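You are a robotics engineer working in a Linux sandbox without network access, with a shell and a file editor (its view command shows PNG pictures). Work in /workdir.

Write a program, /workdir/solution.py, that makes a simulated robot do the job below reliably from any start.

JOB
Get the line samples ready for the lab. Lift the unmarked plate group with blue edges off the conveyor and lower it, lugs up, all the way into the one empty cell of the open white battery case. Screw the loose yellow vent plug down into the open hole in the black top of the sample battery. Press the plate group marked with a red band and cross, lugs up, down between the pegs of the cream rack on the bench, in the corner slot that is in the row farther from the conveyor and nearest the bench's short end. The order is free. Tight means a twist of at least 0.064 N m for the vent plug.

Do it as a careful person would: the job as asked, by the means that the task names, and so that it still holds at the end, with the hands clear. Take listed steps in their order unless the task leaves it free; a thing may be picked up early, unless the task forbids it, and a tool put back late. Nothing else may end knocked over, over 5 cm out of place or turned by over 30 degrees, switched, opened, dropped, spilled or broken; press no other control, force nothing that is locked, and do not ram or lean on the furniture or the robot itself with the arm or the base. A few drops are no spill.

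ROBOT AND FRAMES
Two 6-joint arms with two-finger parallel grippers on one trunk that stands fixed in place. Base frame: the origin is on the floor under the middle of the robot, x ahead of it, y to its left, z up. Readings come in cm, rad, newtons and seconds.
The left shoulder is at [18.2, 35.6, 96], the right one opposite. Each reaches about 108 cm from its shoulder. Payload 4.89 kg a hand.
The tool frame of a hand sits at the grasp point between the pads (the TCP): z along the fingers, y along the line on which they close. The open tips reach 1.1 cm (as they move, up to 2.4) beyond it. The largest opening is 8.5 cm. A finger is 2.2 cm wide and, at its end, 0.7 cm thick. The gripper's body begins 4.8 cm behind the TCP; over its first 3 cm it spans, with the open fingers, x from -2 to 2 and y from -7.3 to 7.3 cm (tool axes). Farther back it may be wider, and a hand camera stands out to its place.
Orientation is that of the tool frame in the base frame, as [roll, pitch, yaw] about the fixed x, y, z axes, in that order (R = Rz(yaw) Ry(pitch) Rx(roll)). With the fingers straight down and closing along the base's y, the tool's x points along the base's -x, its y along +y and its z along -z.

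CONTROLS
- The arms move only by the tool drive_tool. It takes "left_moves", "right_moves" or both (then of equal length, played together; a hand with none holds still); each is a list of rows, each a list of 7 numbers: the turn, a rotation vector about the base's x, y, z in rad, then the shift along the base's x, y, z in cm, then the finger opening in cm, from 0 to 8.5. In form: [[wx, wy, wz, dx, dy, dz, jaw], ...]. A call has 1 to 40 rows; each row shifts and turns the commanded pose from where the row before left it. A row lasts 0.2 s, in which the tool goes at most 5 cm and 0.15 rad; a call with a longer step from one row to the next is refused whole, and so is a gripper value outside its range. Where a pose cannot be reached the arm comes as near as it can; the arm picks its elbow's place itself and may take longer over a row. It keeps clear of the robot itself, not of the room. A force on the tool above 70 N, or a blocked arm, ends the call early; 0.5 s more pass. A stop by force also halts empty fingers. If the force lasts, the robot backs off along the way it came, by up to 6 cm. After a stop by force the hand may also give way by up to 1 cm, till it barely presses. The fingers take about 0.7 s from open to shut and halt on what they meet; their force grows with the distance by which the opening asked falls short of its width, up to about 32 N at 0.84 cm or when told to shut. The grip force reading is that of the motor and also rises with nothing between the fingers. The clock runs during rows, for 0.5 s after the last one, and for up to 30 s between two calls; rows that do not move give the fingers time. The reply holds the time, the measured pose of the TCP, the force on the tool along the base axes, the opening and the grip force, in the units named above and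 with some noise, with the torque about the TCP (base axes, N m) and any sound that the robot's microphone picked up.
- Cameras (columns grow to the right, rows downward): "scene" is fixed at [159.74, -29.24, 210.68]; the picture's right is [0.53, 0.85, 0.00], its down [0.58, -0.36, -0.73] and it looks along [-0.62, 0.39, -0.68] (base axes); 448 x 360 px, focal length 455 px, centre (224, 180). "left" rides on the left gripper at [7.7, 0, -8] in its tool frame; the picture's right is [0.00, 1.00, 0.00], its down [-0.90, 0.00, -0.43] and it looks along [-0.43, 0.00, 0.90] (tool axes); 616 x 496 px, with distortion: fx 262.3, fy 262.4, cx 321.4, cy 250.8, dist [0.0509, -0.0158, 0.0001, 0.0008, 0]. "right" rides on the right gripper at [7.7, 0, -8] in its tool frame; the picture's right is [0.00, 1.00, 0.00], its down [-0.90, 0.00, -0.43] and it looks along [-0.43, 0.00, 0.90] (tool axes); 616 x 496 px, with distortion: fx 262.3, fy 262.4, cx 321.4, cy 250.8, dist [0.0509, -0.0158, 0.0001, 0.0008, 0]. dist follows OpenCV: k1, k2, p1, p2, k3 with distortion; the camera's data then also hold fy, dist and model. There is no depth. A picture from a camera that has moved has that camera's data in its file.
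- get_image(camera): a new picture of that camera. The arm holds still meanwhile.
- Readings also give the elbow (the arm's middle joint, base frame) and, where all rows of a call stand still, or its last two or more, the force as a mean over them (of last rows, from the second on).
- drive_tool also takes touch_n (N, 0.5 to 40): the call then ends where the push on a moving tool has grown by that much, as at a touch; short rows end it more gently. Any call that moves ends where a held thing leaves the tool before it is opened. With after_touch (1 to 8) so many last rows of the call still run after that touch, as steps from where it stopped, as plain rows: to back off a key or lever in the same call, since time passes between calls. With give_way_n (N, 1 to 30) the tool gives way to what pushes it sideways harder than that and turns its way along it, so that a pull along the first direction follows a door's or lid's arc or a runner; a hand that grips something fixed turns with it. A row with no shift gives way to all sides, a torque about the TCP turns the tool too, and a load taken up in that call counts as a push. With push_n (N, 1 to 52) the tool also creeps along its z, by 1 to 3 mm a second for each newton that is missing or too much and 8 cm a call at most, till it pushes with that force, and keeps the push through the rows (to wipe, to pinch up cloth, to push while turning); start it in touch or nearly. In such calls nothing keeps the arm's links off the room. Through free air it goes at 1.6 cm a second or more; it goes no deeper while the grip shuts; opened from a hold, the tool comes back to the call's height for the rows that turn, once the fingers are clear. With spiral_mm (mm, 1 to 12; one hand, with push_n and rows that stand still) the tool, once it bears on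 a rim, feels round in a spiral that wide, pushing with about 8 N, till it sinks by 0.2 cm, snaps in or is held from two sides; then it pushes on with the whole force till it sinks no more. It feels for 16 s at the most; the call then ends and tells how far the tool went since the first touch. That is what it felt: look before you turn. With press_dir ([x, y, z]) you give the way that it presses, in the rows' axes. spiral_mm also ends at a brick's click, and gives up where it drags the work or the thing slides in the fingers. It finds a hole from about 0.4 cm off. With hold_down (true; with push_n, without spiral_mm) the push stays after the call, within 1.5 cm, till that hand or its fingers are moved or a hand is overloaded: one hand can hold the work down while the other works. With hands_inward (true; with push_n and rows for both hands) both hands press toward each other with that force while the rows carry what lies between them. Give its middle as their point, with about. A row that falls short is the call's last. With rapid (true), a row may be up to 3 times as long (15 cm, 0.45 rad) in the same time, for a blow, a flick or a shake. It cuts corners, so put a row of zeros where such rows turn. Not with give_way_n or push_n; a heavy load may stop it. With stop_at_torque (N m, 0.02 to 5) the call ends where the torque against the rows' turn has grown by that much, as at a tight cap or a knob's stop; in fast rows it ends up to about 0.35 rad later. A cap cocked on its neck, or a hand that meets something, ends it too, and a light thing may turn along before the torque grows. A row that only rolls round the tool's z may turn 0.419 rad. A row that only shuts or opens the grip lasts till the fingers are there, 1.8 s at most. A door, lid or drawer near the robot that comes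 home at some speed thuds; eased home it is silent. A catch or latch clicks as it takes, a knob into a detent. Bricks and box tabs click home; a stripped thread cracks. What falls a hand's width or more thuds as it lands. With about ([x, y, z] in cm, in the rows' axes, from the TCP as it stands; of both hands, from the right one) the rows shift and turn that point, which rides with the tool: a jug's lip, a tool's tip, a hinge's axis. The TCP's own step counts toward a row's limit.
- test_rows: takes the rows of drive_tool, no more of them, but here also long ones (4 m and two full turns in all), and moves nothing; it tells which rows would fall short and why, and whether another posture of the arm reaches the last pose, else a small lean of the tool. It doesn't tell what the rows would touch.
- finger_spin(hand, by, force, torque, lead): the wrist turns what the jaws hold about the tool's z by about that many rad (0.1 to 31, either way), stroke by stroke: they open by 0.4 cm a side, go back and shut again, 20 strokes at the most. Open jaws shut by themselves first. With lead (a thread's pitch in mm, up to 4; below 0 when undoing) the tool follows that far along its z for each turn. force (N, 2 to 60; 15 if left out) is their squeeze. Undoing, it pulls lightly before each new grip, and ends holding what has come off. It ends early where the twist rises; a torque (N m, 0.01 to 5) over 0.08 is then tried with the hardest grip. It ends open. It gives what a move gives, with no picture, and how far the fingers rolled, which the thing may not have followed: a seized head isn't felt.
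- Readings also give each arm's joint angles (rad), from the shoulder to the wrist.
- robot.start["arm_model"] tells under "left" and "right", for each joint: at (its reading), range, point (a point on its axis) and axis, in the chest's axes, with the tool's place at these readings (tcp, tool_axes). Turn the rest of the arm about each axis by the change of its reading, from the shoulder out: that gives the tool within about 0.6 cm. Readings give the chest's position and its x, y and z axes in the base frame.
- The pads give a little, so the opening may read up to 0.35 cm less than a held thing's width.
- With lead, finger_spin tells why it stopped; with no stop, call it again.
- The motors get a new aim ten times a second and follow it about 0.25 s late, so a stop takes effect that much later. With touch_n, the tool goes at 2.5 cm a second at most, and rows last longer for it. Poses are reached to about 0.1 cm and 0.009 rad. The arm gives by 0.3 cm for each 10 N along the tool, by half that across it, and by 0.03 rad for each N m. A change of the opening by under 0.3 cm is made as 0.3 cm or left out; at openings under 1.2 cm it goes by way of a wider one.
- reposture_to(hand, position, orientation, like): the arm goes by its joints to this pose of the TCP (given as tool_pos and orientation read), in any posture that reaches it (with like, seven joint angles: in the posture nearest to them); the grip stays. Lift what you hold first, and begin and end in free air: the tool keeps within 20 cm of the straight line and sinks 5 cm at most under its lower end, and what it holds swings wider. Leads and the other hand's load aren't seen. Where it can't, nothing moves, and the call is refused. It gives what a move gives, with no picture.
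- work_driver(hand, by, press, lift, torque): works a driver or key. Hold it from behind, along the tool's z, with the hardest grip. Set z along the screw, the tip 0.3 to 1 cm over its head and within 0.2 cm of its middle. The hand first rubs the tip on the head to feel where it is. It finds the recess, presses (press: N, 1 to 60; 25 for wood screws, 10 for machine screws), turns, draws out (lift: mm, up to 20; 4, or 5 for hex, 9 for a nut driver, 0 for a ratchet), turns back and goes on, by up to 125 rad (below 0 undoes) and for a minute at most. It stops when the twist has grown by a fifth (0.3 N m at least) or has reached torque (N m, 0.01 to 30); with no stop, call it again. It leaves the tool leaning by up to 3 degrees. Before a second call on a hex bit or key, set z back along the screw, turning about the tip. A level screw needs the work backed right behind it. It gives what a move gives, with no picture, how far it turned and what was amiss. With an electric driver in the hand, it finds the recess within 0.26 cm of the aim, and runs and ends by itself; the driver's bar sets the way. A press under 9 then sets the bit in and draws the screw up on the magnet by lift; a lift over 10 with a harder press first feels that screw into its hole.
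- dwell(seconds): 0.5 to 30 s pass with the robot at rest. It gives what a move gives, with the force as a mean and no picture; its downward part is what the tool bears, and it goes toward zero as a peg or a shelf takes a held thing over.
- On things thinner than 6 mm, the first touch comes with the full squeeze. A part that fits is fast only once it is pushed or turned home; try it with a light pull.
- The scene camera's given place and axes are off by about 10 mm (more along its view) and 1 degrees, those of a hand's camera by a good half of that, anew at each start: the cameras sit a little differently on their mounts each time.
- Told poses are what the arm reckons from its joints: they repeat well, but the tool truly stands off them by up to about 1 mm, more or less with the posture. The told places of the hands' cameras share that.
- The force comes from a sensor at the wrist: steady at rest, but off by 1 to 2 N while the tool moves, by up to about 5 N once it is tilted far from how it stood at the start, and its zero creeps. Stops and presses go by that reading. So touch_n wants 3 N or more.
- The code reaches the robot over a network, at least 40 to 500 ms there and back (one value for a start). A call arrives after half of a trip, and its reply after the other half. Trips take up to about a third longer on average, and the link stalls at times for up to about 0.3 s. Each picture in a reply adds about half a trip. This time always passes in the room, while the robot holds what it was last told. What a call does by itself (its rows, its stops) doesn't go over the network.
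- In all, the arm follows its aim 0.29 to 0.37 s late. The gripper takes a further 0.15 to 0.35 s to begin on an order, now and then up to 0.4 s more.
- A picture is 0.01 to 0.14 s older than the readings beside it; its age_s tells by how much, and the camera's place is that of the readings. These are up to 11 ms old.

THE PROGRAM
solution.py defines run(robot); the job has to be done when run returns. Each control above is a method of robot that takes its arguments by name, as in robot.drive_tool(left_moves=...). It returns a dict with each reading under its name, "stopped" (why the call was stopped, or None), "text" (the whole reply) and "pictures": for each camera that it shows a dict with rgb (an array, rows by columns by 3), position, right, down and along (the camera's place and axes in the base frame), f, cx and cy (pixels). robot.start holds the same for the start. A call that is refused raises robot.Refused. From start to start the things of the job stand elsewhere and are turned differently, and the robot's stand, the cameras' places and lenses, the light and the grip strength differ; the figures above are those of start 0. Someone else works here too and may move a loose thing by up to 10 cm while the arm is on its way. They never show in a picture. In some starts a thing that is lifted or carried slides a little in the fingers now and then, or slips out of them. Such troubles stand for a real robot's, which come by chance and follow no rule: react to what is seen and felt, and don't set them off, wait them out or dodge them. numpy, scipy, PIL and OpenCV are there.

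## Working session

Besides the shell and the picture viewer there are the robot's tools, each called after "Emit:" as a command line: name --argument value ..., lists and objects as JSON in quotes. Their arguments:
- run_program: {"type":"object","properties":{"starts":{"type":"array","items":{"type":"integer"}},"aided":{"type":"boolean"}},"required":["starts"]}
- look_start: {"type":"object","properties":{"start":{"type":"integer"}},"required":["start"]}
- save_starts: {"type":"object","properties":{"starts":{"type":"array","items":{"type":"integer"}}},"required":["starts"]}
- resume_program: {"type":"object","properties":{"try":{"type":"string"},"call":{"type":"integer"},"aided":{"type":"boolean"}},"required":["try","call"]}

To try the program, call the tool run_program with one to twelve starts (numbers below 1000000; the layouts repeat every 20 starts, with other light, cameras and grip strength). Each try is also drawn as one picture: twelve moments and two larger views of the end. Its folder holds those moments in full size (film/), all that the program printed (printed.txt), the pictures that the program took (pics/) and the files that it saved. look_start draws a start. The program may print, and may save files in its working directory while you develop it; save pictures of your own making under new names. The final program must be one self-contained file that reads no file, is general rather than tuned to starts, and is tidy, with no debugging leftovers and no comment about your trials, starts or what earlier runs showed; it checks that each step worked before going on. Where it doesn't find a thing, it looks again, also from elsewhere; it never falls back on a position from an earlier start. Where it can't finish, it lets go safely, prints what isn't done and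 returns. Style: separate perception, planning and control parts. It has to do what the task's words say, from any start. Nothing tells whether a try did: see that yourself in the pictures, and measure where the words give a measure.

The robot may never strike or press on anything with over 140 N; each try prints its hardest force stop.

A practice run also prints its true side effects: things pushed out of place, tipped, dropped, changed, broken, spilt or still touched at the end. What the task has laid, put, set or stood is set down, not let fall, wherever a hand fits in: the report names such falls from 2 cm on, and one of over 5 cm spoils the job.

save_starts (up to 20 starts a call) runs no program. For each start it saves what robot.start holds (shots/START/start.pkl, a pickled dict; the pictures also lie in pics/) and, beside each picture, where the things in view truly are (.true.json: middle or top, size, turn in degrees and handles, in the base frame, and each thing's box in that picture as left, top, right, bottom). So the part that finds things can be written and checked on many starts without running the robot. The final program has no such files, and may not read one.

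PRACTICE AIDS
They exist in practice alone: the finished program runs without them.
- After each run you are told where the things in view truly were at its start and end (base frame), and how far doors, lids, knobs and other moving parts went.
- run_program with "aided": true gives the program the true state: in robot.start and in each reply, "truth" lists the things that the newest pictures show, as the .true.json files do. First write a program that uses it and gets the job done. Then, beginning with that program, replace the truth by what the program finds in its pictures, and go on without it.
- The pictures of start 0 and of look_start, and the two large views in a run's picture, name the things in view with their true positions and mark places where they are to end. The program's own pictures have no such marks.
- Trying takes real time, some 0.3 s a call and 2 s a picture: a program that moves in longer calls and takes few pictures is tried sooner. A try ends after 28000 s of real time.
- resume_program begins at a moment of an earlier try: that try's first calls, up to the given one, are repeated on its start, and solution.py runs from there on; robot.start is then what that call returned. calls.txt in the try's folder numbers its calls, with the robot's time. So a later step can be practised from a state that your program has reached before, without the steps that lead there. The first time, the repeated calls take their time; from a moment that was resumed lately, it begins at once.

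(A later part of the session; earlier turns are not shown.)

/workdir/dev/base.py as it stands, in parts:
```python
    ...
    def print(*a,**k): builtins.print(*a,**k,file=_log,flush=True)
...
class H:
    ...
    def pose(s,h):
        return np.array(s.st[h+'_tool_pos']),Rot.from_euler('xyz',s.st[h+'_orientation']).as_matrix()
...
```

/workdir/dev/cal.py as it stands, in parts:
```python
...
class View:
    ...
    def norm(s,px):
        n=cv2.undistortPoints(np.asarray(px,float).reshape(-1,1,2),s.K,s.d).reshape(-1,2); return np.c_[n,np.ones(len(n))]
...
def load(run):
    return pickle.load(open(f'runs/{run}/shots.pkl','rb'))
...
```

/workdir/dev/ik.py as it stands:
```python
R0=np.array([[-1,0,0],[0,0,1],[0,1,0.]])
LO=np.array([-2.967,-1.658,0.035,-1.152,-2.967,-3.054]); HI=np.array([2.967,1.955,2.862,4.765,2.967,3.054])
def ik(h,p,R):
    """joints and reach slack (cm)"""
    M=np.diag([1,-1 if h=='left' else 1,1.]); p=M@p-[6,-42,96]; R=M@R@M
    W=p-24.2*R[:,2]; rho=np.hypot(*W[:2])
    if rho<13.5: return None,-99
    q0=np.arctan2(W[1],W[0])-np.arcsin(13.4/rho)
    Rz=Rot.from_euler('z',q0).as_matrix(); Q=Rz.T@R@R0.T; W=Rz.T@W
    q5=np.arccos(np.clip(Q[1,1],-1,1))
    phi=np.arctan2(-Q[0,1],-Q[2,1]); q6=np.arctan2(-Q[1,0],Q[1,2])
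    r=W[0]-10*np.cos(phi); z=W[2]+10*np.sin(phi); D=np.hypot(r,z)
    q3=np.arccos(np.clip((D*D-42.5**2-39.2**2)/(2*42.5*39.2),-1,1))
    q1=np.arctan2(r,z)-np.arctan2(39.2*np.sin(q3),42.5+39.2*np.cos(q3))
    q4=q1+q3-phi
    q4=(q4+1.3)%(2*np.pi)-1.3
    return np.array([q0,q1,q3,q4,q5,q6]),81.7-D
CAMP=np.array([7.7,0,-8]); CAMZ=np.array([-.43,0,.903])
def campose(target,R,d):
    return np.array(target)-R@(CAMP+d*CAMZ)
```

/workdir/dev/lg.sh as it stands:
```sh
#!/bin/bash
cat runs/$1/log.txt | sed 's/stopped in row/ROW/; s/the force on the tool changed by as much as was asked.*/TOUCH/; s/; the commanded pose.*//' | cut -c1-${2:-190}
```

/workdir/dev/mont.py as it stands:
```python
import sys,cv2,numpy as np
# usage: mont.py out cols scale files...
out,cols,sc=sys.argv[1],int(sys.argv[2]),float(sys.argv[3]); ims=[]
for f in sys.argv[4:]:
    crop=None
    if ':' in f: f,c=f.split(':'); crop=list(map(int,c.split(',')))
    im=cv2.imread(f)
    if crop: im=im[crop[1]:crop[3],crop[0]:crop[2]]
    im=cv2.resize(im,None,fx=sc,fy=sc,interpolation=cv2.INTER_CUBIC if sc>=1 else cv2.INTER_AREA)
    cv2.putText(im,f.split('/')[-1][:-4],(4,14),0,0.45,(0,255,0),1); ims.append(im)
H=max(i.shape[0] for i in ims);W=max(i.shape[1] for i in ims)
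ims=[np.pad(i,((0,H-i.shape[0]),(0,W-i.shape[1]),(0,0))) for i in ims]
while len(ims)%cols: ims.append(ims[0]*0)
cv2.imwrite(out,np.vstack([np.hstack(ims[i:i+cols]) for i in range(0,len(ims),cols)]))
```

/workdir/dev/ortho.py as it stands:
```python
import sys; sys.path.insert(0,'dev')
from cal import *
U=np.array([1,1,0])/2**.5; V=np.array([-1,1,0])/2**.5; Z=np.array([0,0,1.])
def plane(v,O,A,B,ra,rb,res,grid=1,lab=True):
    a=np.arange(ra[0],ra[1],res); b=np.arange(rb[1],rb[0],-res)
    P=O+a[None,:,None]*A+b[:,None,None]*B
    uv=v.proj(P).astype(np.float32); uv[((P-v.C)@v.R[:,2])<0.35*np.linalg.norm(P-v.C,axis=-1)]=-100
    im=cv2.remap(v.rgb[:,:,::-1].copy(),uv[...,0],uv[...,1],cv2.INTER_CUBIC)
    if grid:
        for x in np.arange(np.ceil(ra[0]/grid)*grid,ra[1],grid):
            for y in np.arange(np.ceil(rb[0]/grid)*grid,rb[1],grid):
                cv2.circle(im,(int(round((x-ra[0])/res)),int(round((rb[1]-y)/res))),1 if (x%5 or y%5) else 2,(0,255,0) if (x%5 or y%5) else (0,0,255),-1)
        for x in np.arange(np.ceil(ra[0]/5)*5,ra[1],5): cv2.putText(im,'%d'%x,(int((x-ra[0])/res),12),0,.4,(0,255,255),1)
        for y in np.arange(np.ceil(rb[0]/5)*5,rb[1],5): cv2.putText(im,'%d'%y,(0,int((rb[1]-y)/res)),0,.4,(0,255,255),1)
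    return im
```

```bash
cd /workdir; bash dev/lg.sh 012_start8 230; ls runs/012_start8/pics | grep png | tr '\n' ' '; python dev/mont.py v/a.png 3 0.8 $(ls runs/012_start8/pics/*.png | tail -n +4 | head -6)
```

```text
1 r [45.0, -10.02, 125.01]  F [0.9, -0.6, -0.2] T [0.08, 0.11, 0.0] g 4.04 0.1 
5 l [41.97, 11.45, 137.6]  F [-0.5, -0.6, -1.1] T [-0.13, 0.0, -0.06] g 8.52 0.1 
7 r [45.01, -9.99, 125.01]  F [-0.3, -0.6, -0.4] T [0.08, -0.05, 0.0] g 4.04 0.1 
11 l [40.02, 49.88, 130.01]  F [-0.3, -0.6, -0.1] T [0.09, -0.05, -0.02] g 8.52 0.0 
14 r [49.98, -14.97, 128.07]  F [-0.3, -0.6, -0.3] T [0.08, -0.04, -0.01] g 4.04 0.1 
16 r [49.98, -10.06, 128.01]  F [0.4, 0.1, 0.0] T [-0.03, 0.07, -0.01] g 4.04 0.1 
hole [ 54.4  -18.63   0.  ]
[(np.float64(9.599441882620528), 0, -150), (np.float64(9.693490807912188), 0, -80), (np.float64(10.009153640853569), 0, -140)]
[(np.float64(10.446464619786926), 10, -150), (np.float64(10.531028156368631), 10, -130), (np.float64(11.17066479786158), 10, -140)]
[(np.float64(11.267750999698716), 20, -150), (np.float64(11.697956529156983), 20, -130), (np.float64(12.247693577455546), 20, -140)]
[(np.float64(12.038346651293232), 30, -150), (np.float64(12.546898901156432), 30, -130), (np.float64(13.102375718796976), 30, -140)]
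21 r [55.27, 1.01, 117.65] err[-0.63 -1.09  1.11] F [0.4, -0.2, 0.3] T [0.03, 0.04, 0.0] g 4.52 0.1 
30 r [55.25, 0.94, 97.65] err[-0.65 -1.16  1.11] F [0.4, -0.3, 0.5] T [0.05, 0.06, 0.0] g 4.52 0.1 
   PLUG {'name': 'vent plug', 'centre': [55.9, 2.1, 90.8], 'size': [2.7, 2.7, 1.6], 'yaw': 45.0, 'tilt': 0, 'foot_top_z': [90.0, 91.6]}
32 r [55.26, 0.92, 93.61] err[-0.64 -1.18  1.07] F [0.7, 0.0, 0.5] T [-0.01, 0.09, 0.0] g 4.52 0.1 
34 r [55.26, 0.92, 93.62]  F [0.5, -0.4, 0.4] T [0.04, 0.06, 0.0] g 2.68 44.0 
35 r [55.28, 0.92, 95.6] err[-0.62 -1.18  1.06] F [0.1, -0.5, -1.0] T [0.08, 0.02, -0.02] g 2.68 43.6 
   PLUG {'name': 'vent plug', 'centre': [56.2, 1.3, 92.8], 'size': [2.7, 2.7, 1.6], 'yaw': 46.0, 'tilt': 1, 'foot_top_z': [92.0, 93.6]}
37 r [55.19, 0.9, 116.65] err[-0.71 -1.2   1.11] F [0.2, 0.3, -0.5] T [-0.04, 0.03, 0.0] g 2.68 43.8 
38 r [55.21, 0.91, 116.61] err[ 0.81 19.54  1.67] F [-0.1, 0.1, 0.0] T [-0.01, -0.02, -0.01] g 2.68 43.9 
   PLUG {'name': 'vent plug', 'centre': [58.8, -18.6, 108.2], 'size': [2.7, 2.7, 1.6], 'yaw': -88.0, 'tilt': 0, 'foot_top_z': [107.4, 109.0]}
39 r [55.22, 0.99, 113.65] err[ 0.82 19.62  1.71] F [0.0, 0.2, 0.5] T [-0.02, 0.01, -0.01] g 2.68 43.9 
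42 r [55.19, 0.94, 111.38] err[ 0.79 19.57  1.64] F [0.8, -0.2, 0.1] T [0.03, 0.12, -0.01] g 2.68 43.6 
   PLUG {'name': 'vent plug', 'centre': [58.8, -18.6, 108.2], 'size': [2.7, 2.7, 1.6], 'yaw': -88.0, 'tilt': 0, 'foot_top_z': [107.4, 109.0]}
44 r [55.19, 0.94, 110.69]  F [0.2, -0.1, 0.6] T [0.01, 0.04, 0.01] g 2.68 43.8 
   PLUG {'name': 'vent plug', 'centre': [58.8, -18.6, 108.2], 'size': [2.7, 2.7, 1.6], 'yaw': -88.0, 'tilt': 0, 'foot_top_z': [107.4, 109.0]}
52 r [55.19, 0.96, 110.57]  F [0.0, 0.3, 0.1] T [-0.04, 0.01, 0.0] g 3.92 0.1  heard: thud fingers rolled: 3.107 strokes: 2
   PLUG {'name': 'vent plug', 'centre': [58.8, -18.6, 108.2], 'size': [2.7, 2.7, 1.6], 'yaw': -88.0, 'tilt': 0, 'foot_top_z': [107.4, 109.0]}
55 r [55.19, 0.96, 110.57]  F [0.7, 0.0, -0.1] T [0.0, 0.09, 0.0] g 0.0 31.5 the jaws are shut, and hold nothing fingers rolled: 0.0 strokes: 0
   PLUG {'name': 'vent plug', 'centre': [58.8, -18.6, 108.2], 'size': [2.7, 2.7, 1.6], 'yaw': -88.0, 'tilt': 0, 'foot_top_z': [107.4, 109.0]}
58 r [55.19, 0.96, 110.57]  F [0.2, 0.3, -0.1] T [-0.04, 0.03, -0.01] g 0.0 31.9 the jaws are shut, and hold nothing fingers rolled: 0.0 strokes: 0
   PLUG {'name': 'vent plug', 'centre': [58.8, -18.6, 108.2], 'size': [2.7, 2.7, 1.6], 'yaw': -88.0, 'tilt': 0, 'foot_top_z': [107.4, 109.0]}
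60 r [55.19, 0.96, 110.57]  F [0.6, 0.1, 0.5] T [-0.01, 0.08, 0.0] g 0.0 31.8 the jaws are shut, and hold nothing fingers rolled: 0.0 strokes: 0
   PLUG {'name': 'vent plug', 'centre': [58.8, -18.6, 108.2], 'size': [2.7, 2.7, 1.6], 'yaw': -88.0, 'tilt': 0, 'foot_top_z': [107.4, 109.0]}
62 r [55.19, 0.96, 110.57]  F [0.5, 0.0, 0.2] T [0.01, 0.07, 0.0] g 0.0 32.2 the jaws are shut, and hold nothing fingers rolled: 0.0 strokes: 0
   PLUG {'name': 'vent plug', 'centre': [58.8, -18.6, 108.2], 'size': [2.7, 2.7, 1.6], 'yaw': -88.0, 'tilt': 0, 'foot_top_z': [107.4, 109.0]}
000_left.png 000_right.png 000_scene.png 003_left.png 006_left.png 010_right.png 012_right.png 017_right.png 022_right.png 025_right.png 029_right.png 031_right.png 034_right.png 036_right.png 039_right.png 041_right.png 043_right.png 
```

View /workdir/v/a.png

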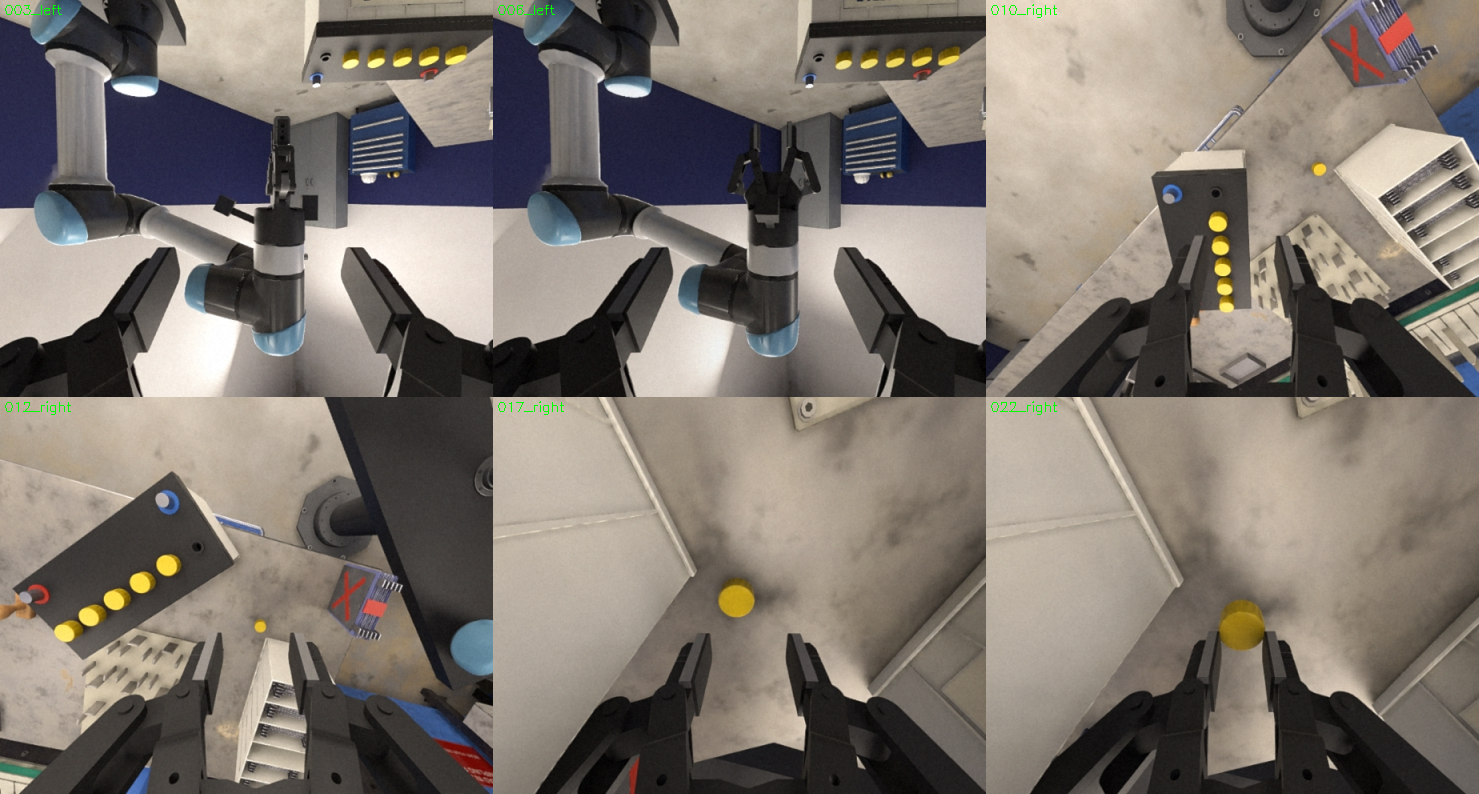

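```bash
cd /workdir; cat > dev/t6.py <<'E'
import sys; sys.path.insert(0,'dev')
from ortho import *
S=load('012_start8')
v=View(S[0][2]['pictures']['left']); a=plane(v,np.array([45,-10,125.]),np.array([-1,0,0.]),Z,(-12,18),(-5,34),.05)
v=View(S[1][2]['pictures']['left']); b=plane(v,np.array([45,-10,125.]),np.array([-1,0,0.]),Z,(-12,18),(-5,34),.05)
cv2.imwrite('v/a.png',(255*(np.hstack([a,b])/255)**.6).astype(np.uint8))
E
python dev/t6.py
```

```text
(no output)
```

View /workdir/v/a.png

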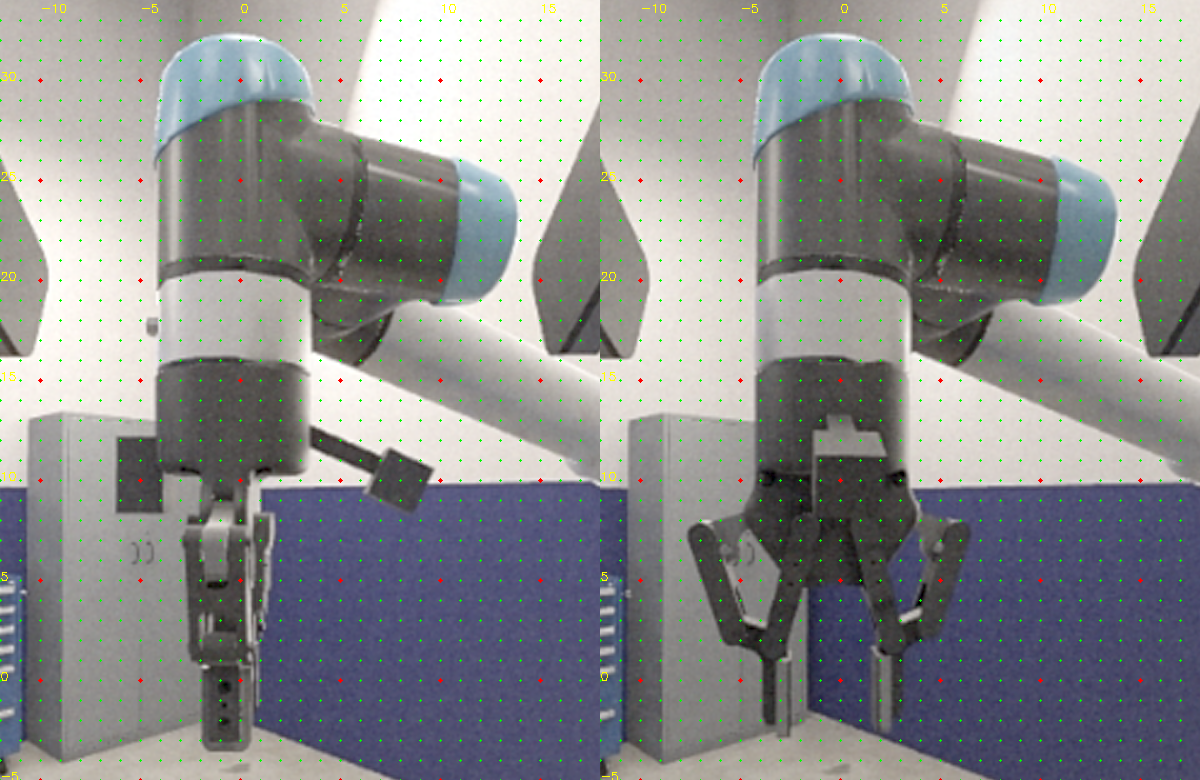

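```bash
cd /workdir; grep -h "commanded pose" runs/0*/log.txt runs/0*/printed.txt 2>/dev/null | sed 's/.*stopped in/stopped in/' | cut -c1-330 | sed 's/[0-9]\+/N/g' | sort | uniq -c | sort -rn | head -8; cat runs/012_start8/calls.txt | head -20 | cut -c1-200; cat runs/012_start8/printed.txt | head
```

```text
      7 stopped in row N (right hand): the force on the tool changed by as much as was asked; the commanded pose now lies on the row's line, as far along as the tool got
      2 stopped in row N (right hand): the held thing left the tool; the commanded pose is now the measured one []
      2 stopped in row N (right hand): the force on the tool passed its limit at N N (the readings are from after the stop); the commanded pose is now the measured one stops so far: N, the hardest at N N
      2 stopped in row N (right hand): the force on the tool changed by as much as was asked; the commanded pose now lies on the row's line, as far along as the tool got the right upper arm leant on something, up to N N
      2 stopped in row N (right hand): the force on the tool changed by as much as was asked; the commanded pose now lies on the row's line, as far along as the tool got stops so far: N, the hardest at N N
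      2 stopped in row N (left hand): the force on the tool changed by as much as was asked; the commanded pose now lies on the row's line, as far along as the tool got
      1 stopped in row N (right hand): the force on the tool changed by as much as was asked; the commanded pose now lies on the row's line, as far along as the tool got []
      1 stopped in row N (left hand): the held thing left the tool; the commanded pose is now the measured one heard: thud
1 1.1 s drive_tool
2 4.6 s drive_tool
3 4.7 s get_image
4 7.4 s drive_tool
5 7.5 s get_image
6 11.0 s drive_tool
7 13.7 s drive_tool
8 13.7 s get_image
9 16.1 s drive_tool
10 16.1 s get_image
11 20.8 s drive_tool
12 29.5 s drive_tool
13 29.5 s get_image
14 31.9 s drive_tool
15 34.0 s drive_tool
16 34.9 s drive_tool
17 35.0 s get_image
18 36.7 s drive_tool
19 37.6 s drive_tool
20 37.7 s get_image
```

```bash
cd /workdir; python dev/mont.py v/a.png 3 0.85 $(ls runs/006_start12/pics/*.png | tail -n +4 | head -12)
```

```text
(no output)
```

View /workdir/v/a.png

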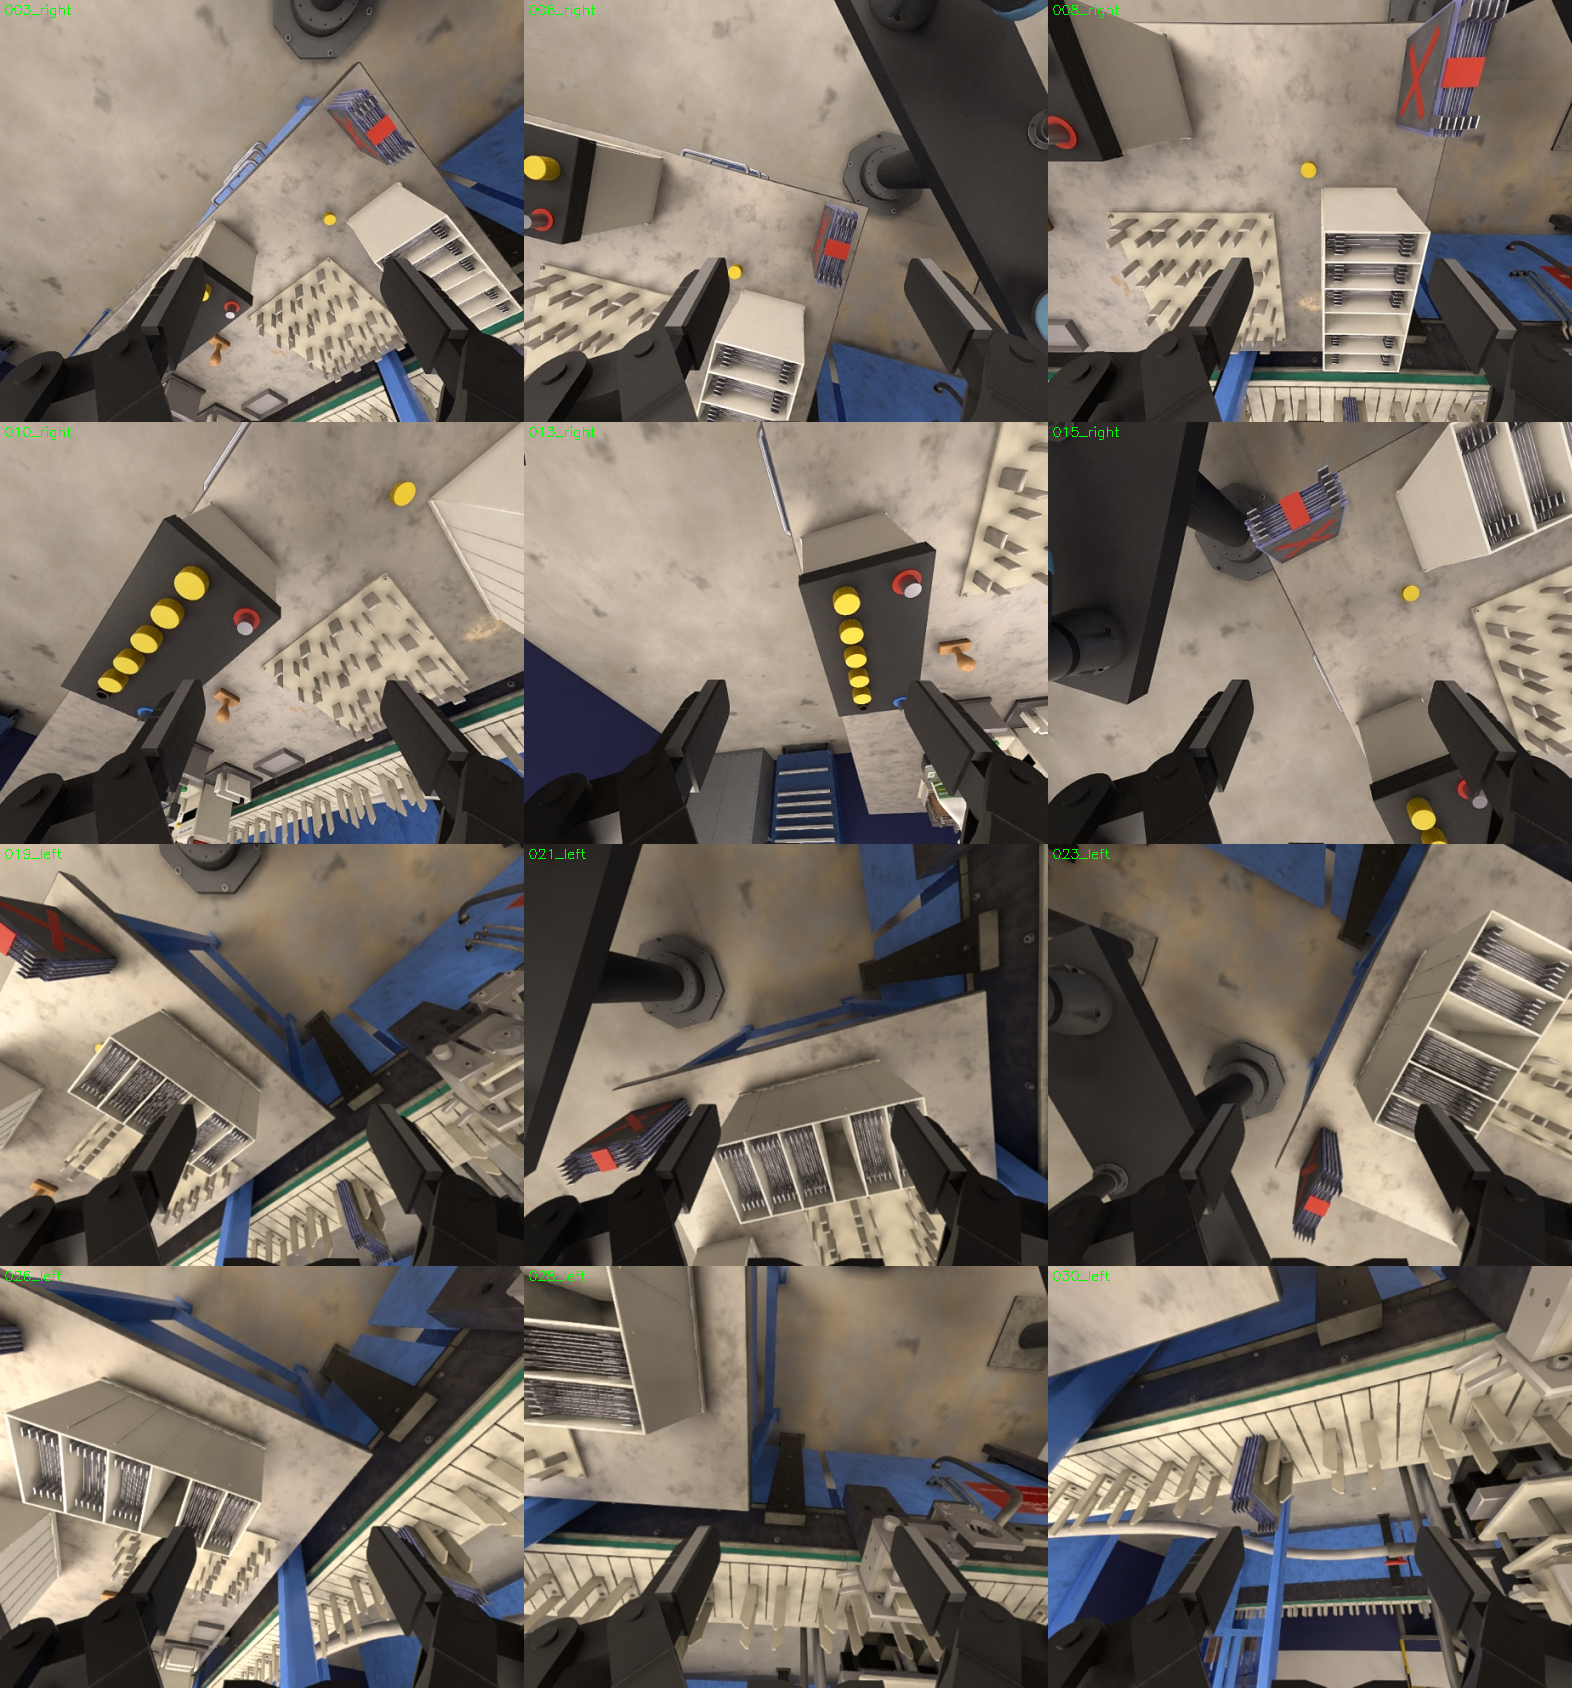

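```bash
cd /workdir; grep -H "leant" runs/0*/log.txt runs/0*/printed.txt | cut -c1-330 | head -8; grep -n "leant" -B6 runs/007_start16/log.txt | cut -c1-200 | head -30
```

```text
runs/008_start12/log.txt:18 l [102.75, 42.51, 104.0] err[-0.12  0.04  0.2 ] F [-0.4, -3.6, -0.3] T [-0.11, -0.06, 0.09] g 3.8 26.9  the left forearm leant on something, up to 15 N
runs/008_start12/log.txt:21 l [102.63, 42.6, 103.97]  F [2.2, 0.2, 1.1] T [-0.07, 0.21, 0.11] g 8.53 0.1  the left forearm leant on something, up to 21 N
runs/008_start12/log.txt:23 l [100.98, 40.64, 107.21]  F [1.5, -0.5, 1.6] T [-0.09, 0.21, 0.11] g 8.53 0.0  the left forearm leant on something, up to 29 N
runs/009_start12/log.txt:55 r [90.37, 11.55, 102.78] err[-0.13 -6.99  4.39] F [13.7, -3.0, 6.8] T [0.3, 0.88, 0.02] g 3.04 0.1  the right upper arm leant on something, up to 18 N
runs/009_start12/log.txt:56 r [90.23, 11.45, 102.64] err[-1.68 -8.51  7.72] F [0.2, -1.4, 1.0] T [0.03, 0.09, 0.12] g 3.17 0.0 stopped in row 2 (right hand): the force on the tool changed by as much as was asked; the commanded pose now lies on the row's line, as far along as the tool got the right upper arm leant on something, u
runs/009_start12/log.txt:64 r [90.27, 11.87, 102.04] err[-1.64 -8.09 13.12] F [-0.1, 0.1, 0.1] T [0.0, 0.01, 0.02] g 0.0 21.9 stopped in row 5 (right hand): the force on the tool changed by as much as was asked; the commanded pose now lies on the row's line, as far along as the tool got the right upper arm leant on something, up
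runs/010_start18/log.txt:19 l [102.57, 42.06, 105.05] err[ 0.06 -0.05 -0.15] F [-0.1, 1.4, -10.5] T [0.07, -0.21, -0.11] g 3.78 38.9  the left forearm leant on something, up to 17 N
runs/010_start18/log.txt:20 l [102.43, 42.15, 105.02] err[-0.08  0.04  0.62] F [-1.2, -2.7, -6.7] T [0.2, -0.41, -0.32] g 3.78 38.7  the left forearm leant on something, up to 25 N
```

```bash
cd /workdir; cat > dev/s1_geom.py <<'E'
"""Gets the line samples ready for the lab.

The program has four parts: the sizes of the things and of the robot, perception, planning and control.
The job at the end of the file puts them together. Lengths are in cm, angles in degrees, forces in N.
"""
import itertools
from dataclasses import dataclass, field, replace

import cv2
import numpy as np
from scipy.optimize import least_squares
from scipy.spatial.transform import Rotation

# ======================================================================================================
# Sizes and small helpers
# ======================================================================================================

UP = np.array([0.0, 0.0, 1.0])
BENCH_Z, BELT_Z = 90.0, 92.0

GROUP = np.array([11.8, 3.8, 13.3])          # body of a plate group: length, thickness, height
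LUG_X, LUG_WIDTH, LUG_HEIGHT = 4.35, 1.2, 1.8
GROUP_WEIGHT = 12.0
CASE = np.array([27.6, 13.7, 16.0])
CASE_FLOOR, CELLS, PITCH = 0.4, 6, 4.53      # the vent holes have the pitch of the cells
BATTERY = np.array([28.4, 13.7, 17.4])
PLUG_RADIUS, PLUG_HEIGHT = 1.35, 1.6
RACK_PLATE = 0.8


class Trouble(Exception):
    """A step did not work out; the message says what was seen or felt."""


def direction(heading):
    a = np.radians(heading)
    return np.array([np.cos(a), np.sin(a), 0.0])


def bearing(vector):
    return float(np.degrees(np.arctan2(vector[1], vector[0])))


def wrap(angle, period=360.0):
    return (angle + period / 2) % period - period / 2


def turn(heading):
    return Rotation.from_euler('z', heading, degrees=True).as_matrix()


def at_height(point, z):
    return np.array([point[0], point[1], z], float)


def sind(angle):
    return np.sin(np.radians(angle))


def cosd(angle):
    return np.cos(np.radians(angle))


@dataclass
class Pose:
    """A tool pose whose fingers close level: they lean from straight down by `tilt` toward `heading`."""
    point: np.ndarray
    heading: float
    tilt: float

    @property
    def axes(self):
        return Rotation.from_euler('ZY', [self.heading, 180 - self.tilt], degrees=True).as_matrix()

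    def shifted(self, shift):
        return replace(self, point=self.point + shift)

    def drawn_back(self, distance):
        return self.shifted(-distance * self.axes[:, 2])

    def turned_about(self, centre, angle):
        return Pose(centre + turn(angle) @ (self.point - centre), self.heading + angle, self.tilt)


@dataclass
class Box:
    """An upright box, given by the middle of its foot, the heading of its first side and its size."""
    foot: np.ndarray
    heading: float
    size: np.ndarray

    @property
    def top(self):
        return self.foot + self.size[2] * UP

    def point(self, x, y=0.0, z=0.0):
        return self.foot + turn(self.heading) @ [x, y, z]

    def distance(self, points):
        d = np.abs((points - self.foot) @ turn(self.heading) - [0, 0, self.size[2] / 2]) - np.asarray(self.size) / 2
        return np.linalg.norm(np.maximum(d, 0), axis=-1) + np.minimum(d.max(axis=-1), 0)


E
cat > dev/s3_plan.py <<'E'
# ======================================================================================================
# Planning: reach and clearance
# ======================================================================================================

ARM_BASE = np.array([6.0, -42.0, 96.0])      # of the right arm; the left arm is its mirror image
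UPPER_ARM, FOREARM, WRIST_OFFSET, WRIST_LINK, TOOL_LENGTH = 42.5, 39.2, 13.4, 10.0, 24.2
JOINT_LOW = np.array([-2.967, -1.658, 0.035, -1.152, -2.967, -3.054])
JOINT_HIGH = np.array([2.967, 1.955, 2.862, 4.765, 2.967, 3.054])
CAMERA_PLACE, CAMERA_LOOK = np.array([7.7, 0.0, -8.0]), np.array([-0.43, 0.0, 0.903])


def tip_reach(gap):
    """How far the finger tips reach beyond the TCP at this opening."""
    return np.sqrt(5.75 ** 2 - (gap / 2 - 0.55) ** 2) - 3.3


def hand_spheres(gap, tips=True):
    """The hand as rows (x, y, z, radius) in the tool frame."""
    e, y = tip_reach(gap), gap / 2
    side = [(x, y + 0.7, e - 3.0, 0.7) for x in (-0.5, 0.5)] + [(x, y + 1.2, e - 4.3, 0.8) for x in (-1.2, 1.2)]
    side += [(0, y + 2.1, e - 4.7, 1.3), (0, 4.2 + y / 2, -4.8, 1.0), (0, 5.9 + y / 8, -7.2, 1.1), (0, 2.5, -8.5, 2.3)]
    if tips:
        side += [(x, y + out, e - back, out) for x in (-0.7, 0.7) for out, back in ((0.45, 0.45), (0.6, 1.6))]
    middle = [(0, 0, -7.0, 2.2), (0, 0, -12.5, 4.3), (0, 0, -16.0, 4.2), (0, 0, -20.0, 4.3), (0, 0, -24.2, 4.3),
              (0, 0, -28.0, 4.3), (8.3, 0, -9.8, 2.1), (5.5, 0, -11.3, 1.0)]
    return np.array(side + [(x, -y, z, r) for x, y, z, r in side] + middle)


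@dataclass
class Posture:
    slack: np.ndarray       # how much farther the arm could stretch; below zero where it cannot take the pose
    roll: np.ndarray        # the last joint, in rad
    links: np.ndarray       # the arm as spheres, one set for each pose


def posture(hand, points, axes):
    """Solves the arm, elbow up, for many tool poses at once."""
    mirror = np.array([1.0, -1.0 if hand == 'left' else 1.0, 1.0])
    axes = axes * mirror[:, None] * mirror
    wrist = points * mirror - ARM_BASE - TOOL_LENGTH * axes[:, :, 2]
    pan = np.arctan2(wrist[:, 1], wrist[:, 0]) - np.arcsin(
        WRIST_OFFSET / np.maximum(np.hypot(wrist[:, 0], wrist[:, 1]), WRIST_OFFSET))
    plane = Rotation.from_rotvec(pan[:, None] * UP).as_matrix()
    out, side = plane[:, :, 0], plane[:, :, 1]
    q = plane.transpose(0, 2, 1) @ axes
    swing = np.arctan2(-q[:, 0, 2], -q[:, 2, 2])
    r = (wrist * out).sum(1) - WRIST_LINK * np.cos(swing)
    z = wrist[:, 2] + WRIST_LINK * np.sin(swing)
    span = np.hypot(r, z)
    bend = np.arccos(np.clip((span ** 2 - UPPER_ARM ** 2 - FOREARM ** 2) / (2 * UPPER_ARM * FOREARM), -1, 1))
    lift = np.arctan2(r, z) - np.arctan2(FOREARM * np.sin(bend), UPPER_ARM + FOREARM * np.cos(bend))
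    roll = np.arctan2(q[:, 1, 0], q[:, 1, 1])
    joints = np.stack([pan, lift, np.maximum(bend, 0.1), lift + bend - swing, np.arccos(q[:, 1, 2]), roll], 1)
    usable = ((joints > JOINT_LOW + 0.05) & (joints < JOINT_HIGH - 0.05)).all(1) & (np.abs(q[:, 1, 2]) < 0.95)
    elbow = UPPER_ARM * (np.sin(lift)[:, None] * out + np.cos(lift)[:, None] * UP)
    end = r[:, None] * out + z[:, None] * UP
    links = []
    for a, b, radius, count in ((13.8 * side, elbow + 13.8 * side, 5.2, 10), (elbow + 2 * side, elbow + 15 * side, 5.7, 4),
                                (elbow + 0.7 * side, end + 0.7 * side, 4.0, 12), (end - 1.5 * side, end + 13 * side, 4.2, 6),
                                (end + WRIST_OFFSET * side, wrist, 4.2, 4)):
        centres = (a[:, None] + np.linspace(0, 1, count)[:, None] * (b - a)[:, None] + ARM_BASE) * mirror
        links.append(np.concatenate([centres, np.full((len(a), count, 1), radius)], 2))
    return Posture(np.where(usable, UPPER_ARM + FOREARM - span, -99.0), roll, np.concatenate(links, 1))


def stacked(poses):
    angles = [[pose.heading, 180 - pose.tilt] for pose in poses]
    return np.array([pose.point for pose in poses]), Rotation.from_euler('ZY', angles, degrees=True).as_matrix()


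def body(hand, poses, spheres):
    """Slack of the arm, and the spheres of arm and hand, at each of the poses."""
    points, axes = stacked(poses)
    arm = posture(hand, points, axes)
    placed = np.repeat(spheres[None], len(poses), 0)
    placed[:, :, :3] = points[:, None] + spheres[:, :3] @ axes.transpose(0, 2, 1)
    return arm, np.concatenate([arm.links, placed], 1)


def assess(hand, poses, spheres, obstacles):
    """The least slack of the arm and the least clearance from the obstacles along a path."""
    arm, parts = body(hand, poses, spheres)
    slack = arm.slack.min() if np.all(np.abs(np.diff(arm.roll)) < 2.0) else -99.0
    parts = parts.reshape(-1, 4)
    return slack, min([(box.distance(parts[:, :3]) - parts[:, 3]).min() for box in obstacles], default=99.0)


def between(start, goal, step=2.0, angle=6.0):
    """Poses along a straight move, without its start."""
    count = int(max(1, np.ceil(np.linalg.norm(goal.point - start.point) / step),
                    np.ceil(np.hypot(goal.heading - start.heading, goal.tilt - start.tilt) / angle)))
    return [Pose(start.point + t * (goal.point - start.point), start.heading + t * (goal.heading - start.heading),
                 start.tilt + t * (goal.tilt - start.tilt)) for t in np.arange(1, count + 1) / count]


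def along(waypoints, step=2.0, angle=6.0):
    return [pose for a, b in zip(waypoints, waypoints[1:]) for pose in between(a, b, step, angle)]


def arm_base(hand):
    return ARM_BASE * [1, -1 if hand == 'left' else 1, 1]


E
cat > dev/t7.py <<'E'
exec(open('dev/s1_geom.py').read()+open('dev/s3_plan.py').read())
exec(open('dev/base.py').read().split('class H')[0]); exec(open('dev/ik.py').read())
for hand,P in (('right',Pose(np.array([37.81,-8.96,123.52]),0,0)),('right',Pose(np.array([80,-8.96,110.]),70,25)),('left',Pose(np.array([102.57,42.06,105.05]),45,55))):
    a=posture(hand,*stacked([P])); print(a.slack,a.roll,ik(hand,P.point,P.axes))
for P,case in ((Pose(np.array([102.57,42.06,105.05]),45,55),[78.1,15.9,90]),(Pose(np.array([105.57,45.06,105.05]),45,55),[78.1,15.9,90]),(Pose(np.array([102.75,42.51,104]),45,62),[72.4,10.2,90])):
    a,parts=body('left',[P],hand_spheres(3.8)); d=Box(np.array(case,float),45,CASE).distance(parts[0,:,:3])-parts[0,:,3]
    print(d.argmin(),d.min(),parts[0,d.argmin()], parts[0,26:36].round(1).tolist())
E
python dev/t7.py; sed -n 8,30p runs/010_start18/log.txt | cut -c1-200
```

```text
[19.88] [0.51] (array([ 0.51, -0.1 ,  1.43,  1.33,  1.57,  0.51]), np.float64(19.880446009013703))
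[9.94] [-1.04] (array([ 0.14,  0.6 ,  1.  ,  1.82,  1.19, -1.04]), np.float64(9.938436483566335))
[4.47] [0.53] (array([0.01, 1.05, 0.67, 2.5 , 2.19, 0.53]), np.float64(4.471686782173407))
31 1.6488411820413544 [ 81.5   28.49 111.85   4.2 ] [[81.6, 43.0, 111.8, 4.2], [81.6, 40.1, 111.8, 4.2], [81.6, 37.2, 111.8, 4.2], [81.5, 34.3, 111.8, 4.2], [81.5, 31.4, 111.8, 4.2], [81.5, 28.5, 111.8, 4.2], [81.5, 28.1, 111.8, 4.2], [83.8, 28.1, 114.2, 4.2], [86.2, 28.1, 116.6, 4.2], [88.6, 28.0, 118.9, 4.2]]
32 1.6908917617952959 [ 84.62  30.84 111.73   4.2 ] [[84.2, 45.7, 111.7, 4.2], [84.3, 42.8, 111.7, 4.2], [84.4, 39.9, 111.7, 4.2], [84.4, 37.0, 111.7, 4.2], [84.5, 34.1, 111.7, 4.2], [84.6, 31.2, 111.7, 4.2], [84.6, 30.8, 111.7, 4.2], [86.9, 30.9, 114.1, 4.2], [89.2, 31.0, 116.5, 4.2], [91.6, 31.0, 118.9, 4.2]]
32 0.9121474706867607 [ 81.57  27.49 107.41   4.2 ] [[81.8, 42.4, 107.4, 4.2], [81.8, 39.5, 107.4, 4.2], [81.7, 36.6, 107.4, 4.2], [81.7, 33.7, 107.4, 4.2], [81.6, 30.8, 107.4, 4.2], [81.6, 27.9, 107.4, 4.2], [81.6, 27.5, 107.4, 4.2], [83.6, 27.5, 110.1, 4.2], [85.6, 27.4, 112.7, 4.2], [87.6, 27.4, 115.4, 4.2]]
16 l [107.16, 46.75, 104.78] err[ 0.05  0.04 -0.42] F [-1.2, -1.2, -13.4] T [-0.09, 0.05, -0.1] g 3.78 38.8 
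   TRUE plate gro [111.0, 50.7, 99.8] 45.0 2 [92.0, 107.5]
19 l [102.57, 42.06, 105.05] err[ 0.06 -0.05 -0.15] F [-0.1, 1.4, -10.5] T [0.07, -0.21, -0.11] g 3.78 38.9  the left forearm leant on something, up to 17 N
   TRUE plate gro [106.4, 45.9, 99.9] 45.0 3 [92.0, 107.7]
20 l [102.43, 42.15, 105.02] err[-0.08  0.04  0.62] F [-1.2, -2.7, -6.7] T [0.2, -0.41, -0.32] g 3.78 38.7  the left forearm leant on something, up to 25 N
23 l [102.44, 42.18, 105.04]  F [-1.1, -0.1, -3.2] T [0.3, -0.33, -0.11] g 8.5 0.0  the left forearm leant on something, up to 27 N
25 l [100.74, 40.31, 108.15]  F [-1.7, -0.4, -2.7] T [0.28, -0.32, -0.11] g 8.5 0.1  the left forearm leant on something, up to 6 N
   TRUE plate gro [106.2, 45.8, 99.5] 44.0 0 [92.0, 107.1]
(array([-0.04,  1.19,  0.32,  2.23,  2.12,  0.53]), np.float64(1.0449709954547899))
27 l [103.56, 43.12, 107.72]  F [-1.7, -0.2, -2.6] T [0.24, -0.33, -0.14] g 8.5 0.0 
29 l [105.57, 45.23, 105.24]  F [-1.8, -0.9, -2.7] T [0.32, -0.35, -0.08] g 8.5 0.0 
31 l [105.59, 45.21, 105.21]  F [-1.7, -0.4, -2.9] T [0.27, -0.36, -0.09] g 3.78 38.3 
33 l [105.69, 45.28, 106.74]  F [-1.0, -0.2, -13.7] T [0.09, -0.11, -0.1] g 3.78 38.5 
   TRUE plate gro [106.3, 45.9, 101.1] 45.0 0 [93.5, 108.6]
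35 l [104.27, 43.79, 107.73]  F [-1.0, 0.1, -14.8] T [0.16, -0.19, -0.11] g 3.78 38.5 
   TRUE plate gro [104.9, 44.4, 102.1] 45.0 0 [94.5, 109.7]
37 l [101.45, 41.0, 109.21]  F [-1.0, 0.5, -14.3] T [0.08, -0.14, -0.12] g 3.78 39.1 
   TRUE plate gro [102.0, 41.6, 103.6] 45.0 0 [96.0, 111.1]
39 l [97.23, 36.74, 114.12]  F [-1.0, -0.5, -15.1] T [0.23, -0.2, -0.07] g 3.78 38.6 
   TRUE plate gro [97.8, 37.4, 108.5] 45.0 0 [100.9, 116.1]
42 l [92.29, 31.76, 122.16]  F [-1.0, -0.1, -14.5] T [0.14, -0.18, -0.09] g 3.78 38.8 
   TRUE plate gro [92.8, 32.4, 116.5] 45.0 0 [109.0, 124.1]
46 l [79.11, 17.89, 121.57]  F [2.2, 1.3, -13.4] T [-0.22, 0.16, -0.24] g 3.78 38.5 
```

```bash
cd /workdir; python - <<'E'
s=open('dev/s3_plan.py').read()
s=s.replace("""(end - 1.5 * side, end + 13 * side, 4.2, 6),
                                (end + WRIST_OFFSET * side, wrist, 4.2, 4)):""","""(end - 3 * side, end + 13 * side, 4.2, 6),
                                (1.38 * (end + WRIST_OFFSET * side) - 0.38 * wrist, wrist, 4.2, 6)):""")
open('dev/s3_plan.py','w').write(s)
s=open('dev/t7.py').read()
s=s.replace("(Pose(np.array([105.57,45.06,105.05]),45,55),[78.1,15.9,90]),","(Pose(np.array([105.57,45.2,105.2]),45,50),[78.1,15.9,90]),(Pose(np.array([100.74,40.31,108.15]),45,55),[78.1,15.9,90]),(Pose(np.array([101.45,41,109.2]),45,50),[78.1,15.9,90]),").replace(", parts[0,26:36].round(1).tolist()","")
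open('dev/t7.py','w').write(s)
E
python dev/t7.py
cat > dev/s4_ctrl.py <<'E'
# ======================================================================================================
# Control
# ======================================================================================================

class Arm:
    """One arm. It keeps track of the commanded pose, since the robot takes steps and not places."""

    def __init__(self, robot, hand, readings):
        self.robot, self.hand, self.readings = robot, hand, readings
        self.jaw = 8.5
        self.aim, self.aim_axes = self.pose(0.0), self.axes

    def reading(self, name):
        return np.array(self.readings[f'{self.hand}_{name}'], float)

    @property
    def axes(self):
        return Rotation.from_euler('xyz', self.reading('orientation')).as_matrix()

    @property
    def gap(self):
        return float(self.reading('finger_gap'))

    @property
    def force(self):
        return self.reading('contact_force')

    def pose(self, near_heading=None):
        """The measured pose."""
        axes, near = self.axes, self.aim.heading if near_heading is None else near_heading
        heading = near + wrap(bearing(axes[:, 1]) - 90 - near)
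        tilt = np.degrees(np.arctan2(axes[:, 2] @ direction(heading), -axes[2, 2]))
        return Pose(self.reading('tool_pos'), heading, float(tilt))

    def call(self, control, **arguments):
        self.readings.update(getattr(self.robot, control)(**arguments))
        trace(self, control, arguments)

    def take_measured_aim(self):
        self.aim, self.aim_axes = self.pose(), self.axes

    def follow(self, waypoints, step=4.5, angle=8.0, **options):
        """Drives through the waypoints; returns why it stopped on the way, or None."""
        path = along([self.aim] + list(waypoints), step, angle)
        for first in range(0, len(path), 40):
            part = path[first:first + 40]
            points, axes = stacked(part)
            points = np.vstack([self.aim.point, points])
            turns = Rotation.from_matrix(axes @ np.vstack([self.aim_axes[None], axes[:-1]]).transpose(0, 2, 1))
            rows = np.c_[turns.as_rotvec(), np.diff(points, axis=0), np.full(len(part), self.jaw)]
            self.call('drive_tool', **{f'{self.hand}_moves': rows.tolist()}, **options)
            stopped = self.readings['stopped']
            if stopped and 'measured one' in stopped:
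                self.take_measured_aim()
            else:
                here = self.pose()
                self.aim = part[-1] if not stopped else min(
                    along([self.aim] + part, 0.03, 0.3),
                    key=lambda p: np.linalg.norm(p.point - here.point) + 0.1 * abs(p.heading - here.heading))
                self.aim_axes = self.aim.axes
            if stopped:
                return stopped
        return None

    def grip(self, jaw):
        self.jaw = jaw
        self.call('drive_tool', **{f'{self.hand}_moves': [[0, 0, 0, 0, 0, 0, jaw]] * 3})
        return self.gap


E
cat > dev/dbg.py <<'E'
import pickle,builtins,time
np.set_printoptions(precision=2,suppress=True,linewidth=200)
_log=open("log.txt","w")
def log(*a,**k): builtins.print(*a,**k,file=_log,flush=True)
def trace(a,control,arguments):
    t=a.readings; h=a.hand; P=a.pose()
    o={k:v for k,v in arguments.items() if not k.endswith('moves') and k!='hand'}
    log('%.0f'%t['clock'],h[0],control[:5] if control!='drive_tool' else '',P.point,'%.0f/%.0f'%(P.heading,P.tilt),'F',t[h+'_contact_force'],'T',t[h+'_ft_torque'],'g',t[h+'_finger_gap'],t[h+'_gripper_force'],o or '',t['stopped'] or '',*[l for l in t['text'].split('\n') if not l.startswith(('left','right','clock','chest','stopped'))])
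def find(truth,name): return [t for t in truth if t['name']==name]
E
cat > dev/e9.py <<'E'
def plug_pose(c,heading,tilt):
    P=Pose(np.array(c,float),heading,tilt); return P.drawn_back(2.39).shifted((1.1*sind(tilt)+.15)*UP)
def run(robot):
    rd=dict(robot.start); r=Arm(robot,'right',rd); l=Arm(robot,'left',rd); tr=robot.start['truth']
    l.follow([Pose(np.array([40,50,130.]),0,0)])
    r.follow([Pose(np.array([50,-15,128.]),0,0)]); tr=robot.get_image(camera='right')['truth']+tr
    b=find(tr,'dry sample battery')[0]; bat=Box(at_height(b['centre'],90),b['yaw']+90,np.array([28.4,13.7,19.2]))
    hole=bat.point(-11.33,2.27,17.4); log('hole',hole)
    plug=at_height(min(find(tr,'vent plug'),key=lambda t:t['centre'][2])['centre'],90)
    red=Box(at_height(find(tr,'red-crossed plate group')[0]['centre'],90),45,np.array([11.8,3.8,15.1])); case=Box(red.foot+[26.2,16.3,0],45,CASE)
    def pl(c):
        t=robot.get_image(camera='right')['truth']; t=min(find(t,'vent plug'),key=lambda x:np.linalg.norm(np.array(x['centre'])[:2]-c[:2])); log('   PLUG',t['centre'],t['yaw'],t['tilt'],t['foot_top_z'],{k:v for k,v in t.items() if k not in('name','centre','size','yaw','tilt','foot_top_z')})
    best=[]
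    for t in (0,10,20,30):
        for yaw in range(-130,180,10):
            P=plug_pose(plug,yaw,t); s,c=assess('right',[P.shifted(dz*UP) for dz in range(0,22,2)],hand_spheres(4.5),[bat,red,case])
            if s>1: best.append((round(float(c),1),t,yaw))
        log(sorted([x for x in best if x[1]==t])[-3:])
    c,t,yaw=max([x for x in best if x[1]==0])
    if c<.5: return
    P=plug_pose(plug,yaw,t); r.jaw=4.5
    r.follow([P.shifted(28*UP)]); r.follow([P.shifted(3*UP)]); r.follow([P],step=1,touch_n=6); r.grip(0); r.follow([P.shifted(2*UP)]); pl(plug); r.follow([P.shifted(24*UP)])
    P=plug_pose(hole,0,t)
    r.follow([P.shifted(5*UP)]); pl(hole); r.follow([P.shifted(2*UP)]); r.follow([P.shifted(-.2*UP)],step=.15,touch_n=4); pl(hole)
    r.call('drive_tool',right_moves=[[0]*7]*3,push_n=6); pl(hole)
    for k in range(6):
        r.call('finger_spin',hand='right',by=3.1,force=15,torque=0.08,lead=2.5); pl(hole)
E
cat dev/s1_geom.py dev/s3_plan.py dev/s4_ctrl.py dev/dbg.py dev/e9.py > solution.py
```

```text
[19.88] [0.51] (array([ 0.51, -0.1 ,  1.43,  1.33,  1.57,  0.51]), np.float64(19.880446009013703))
[9.94] [-1.04] (array([ 0.14,  0.6 ,  1.  ,  1.82,  1.19, -1.04]), np.float64(9.938436483566335))
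[4.47] [0.53] (array([0.01, 1.05, 0.67, 2.5 , 2.19, 0.53]), np.float64(4.471686782173407))
32 -0.7922944017122373 [ 78.81  28.11 109.16   4.2 ]
32 1.6545027443726834 [ 82.09  31.67 111.66   4.2 ]
32 2.3575653806545125 [ 76.87  26.57 112.37   4.2 ]
32 5.89606646442521 [ 77.75  27.98 115.91   4.2 ]
32 -0.848665049161204 [ 79.27  27.52 104.39   4.2 ]
```

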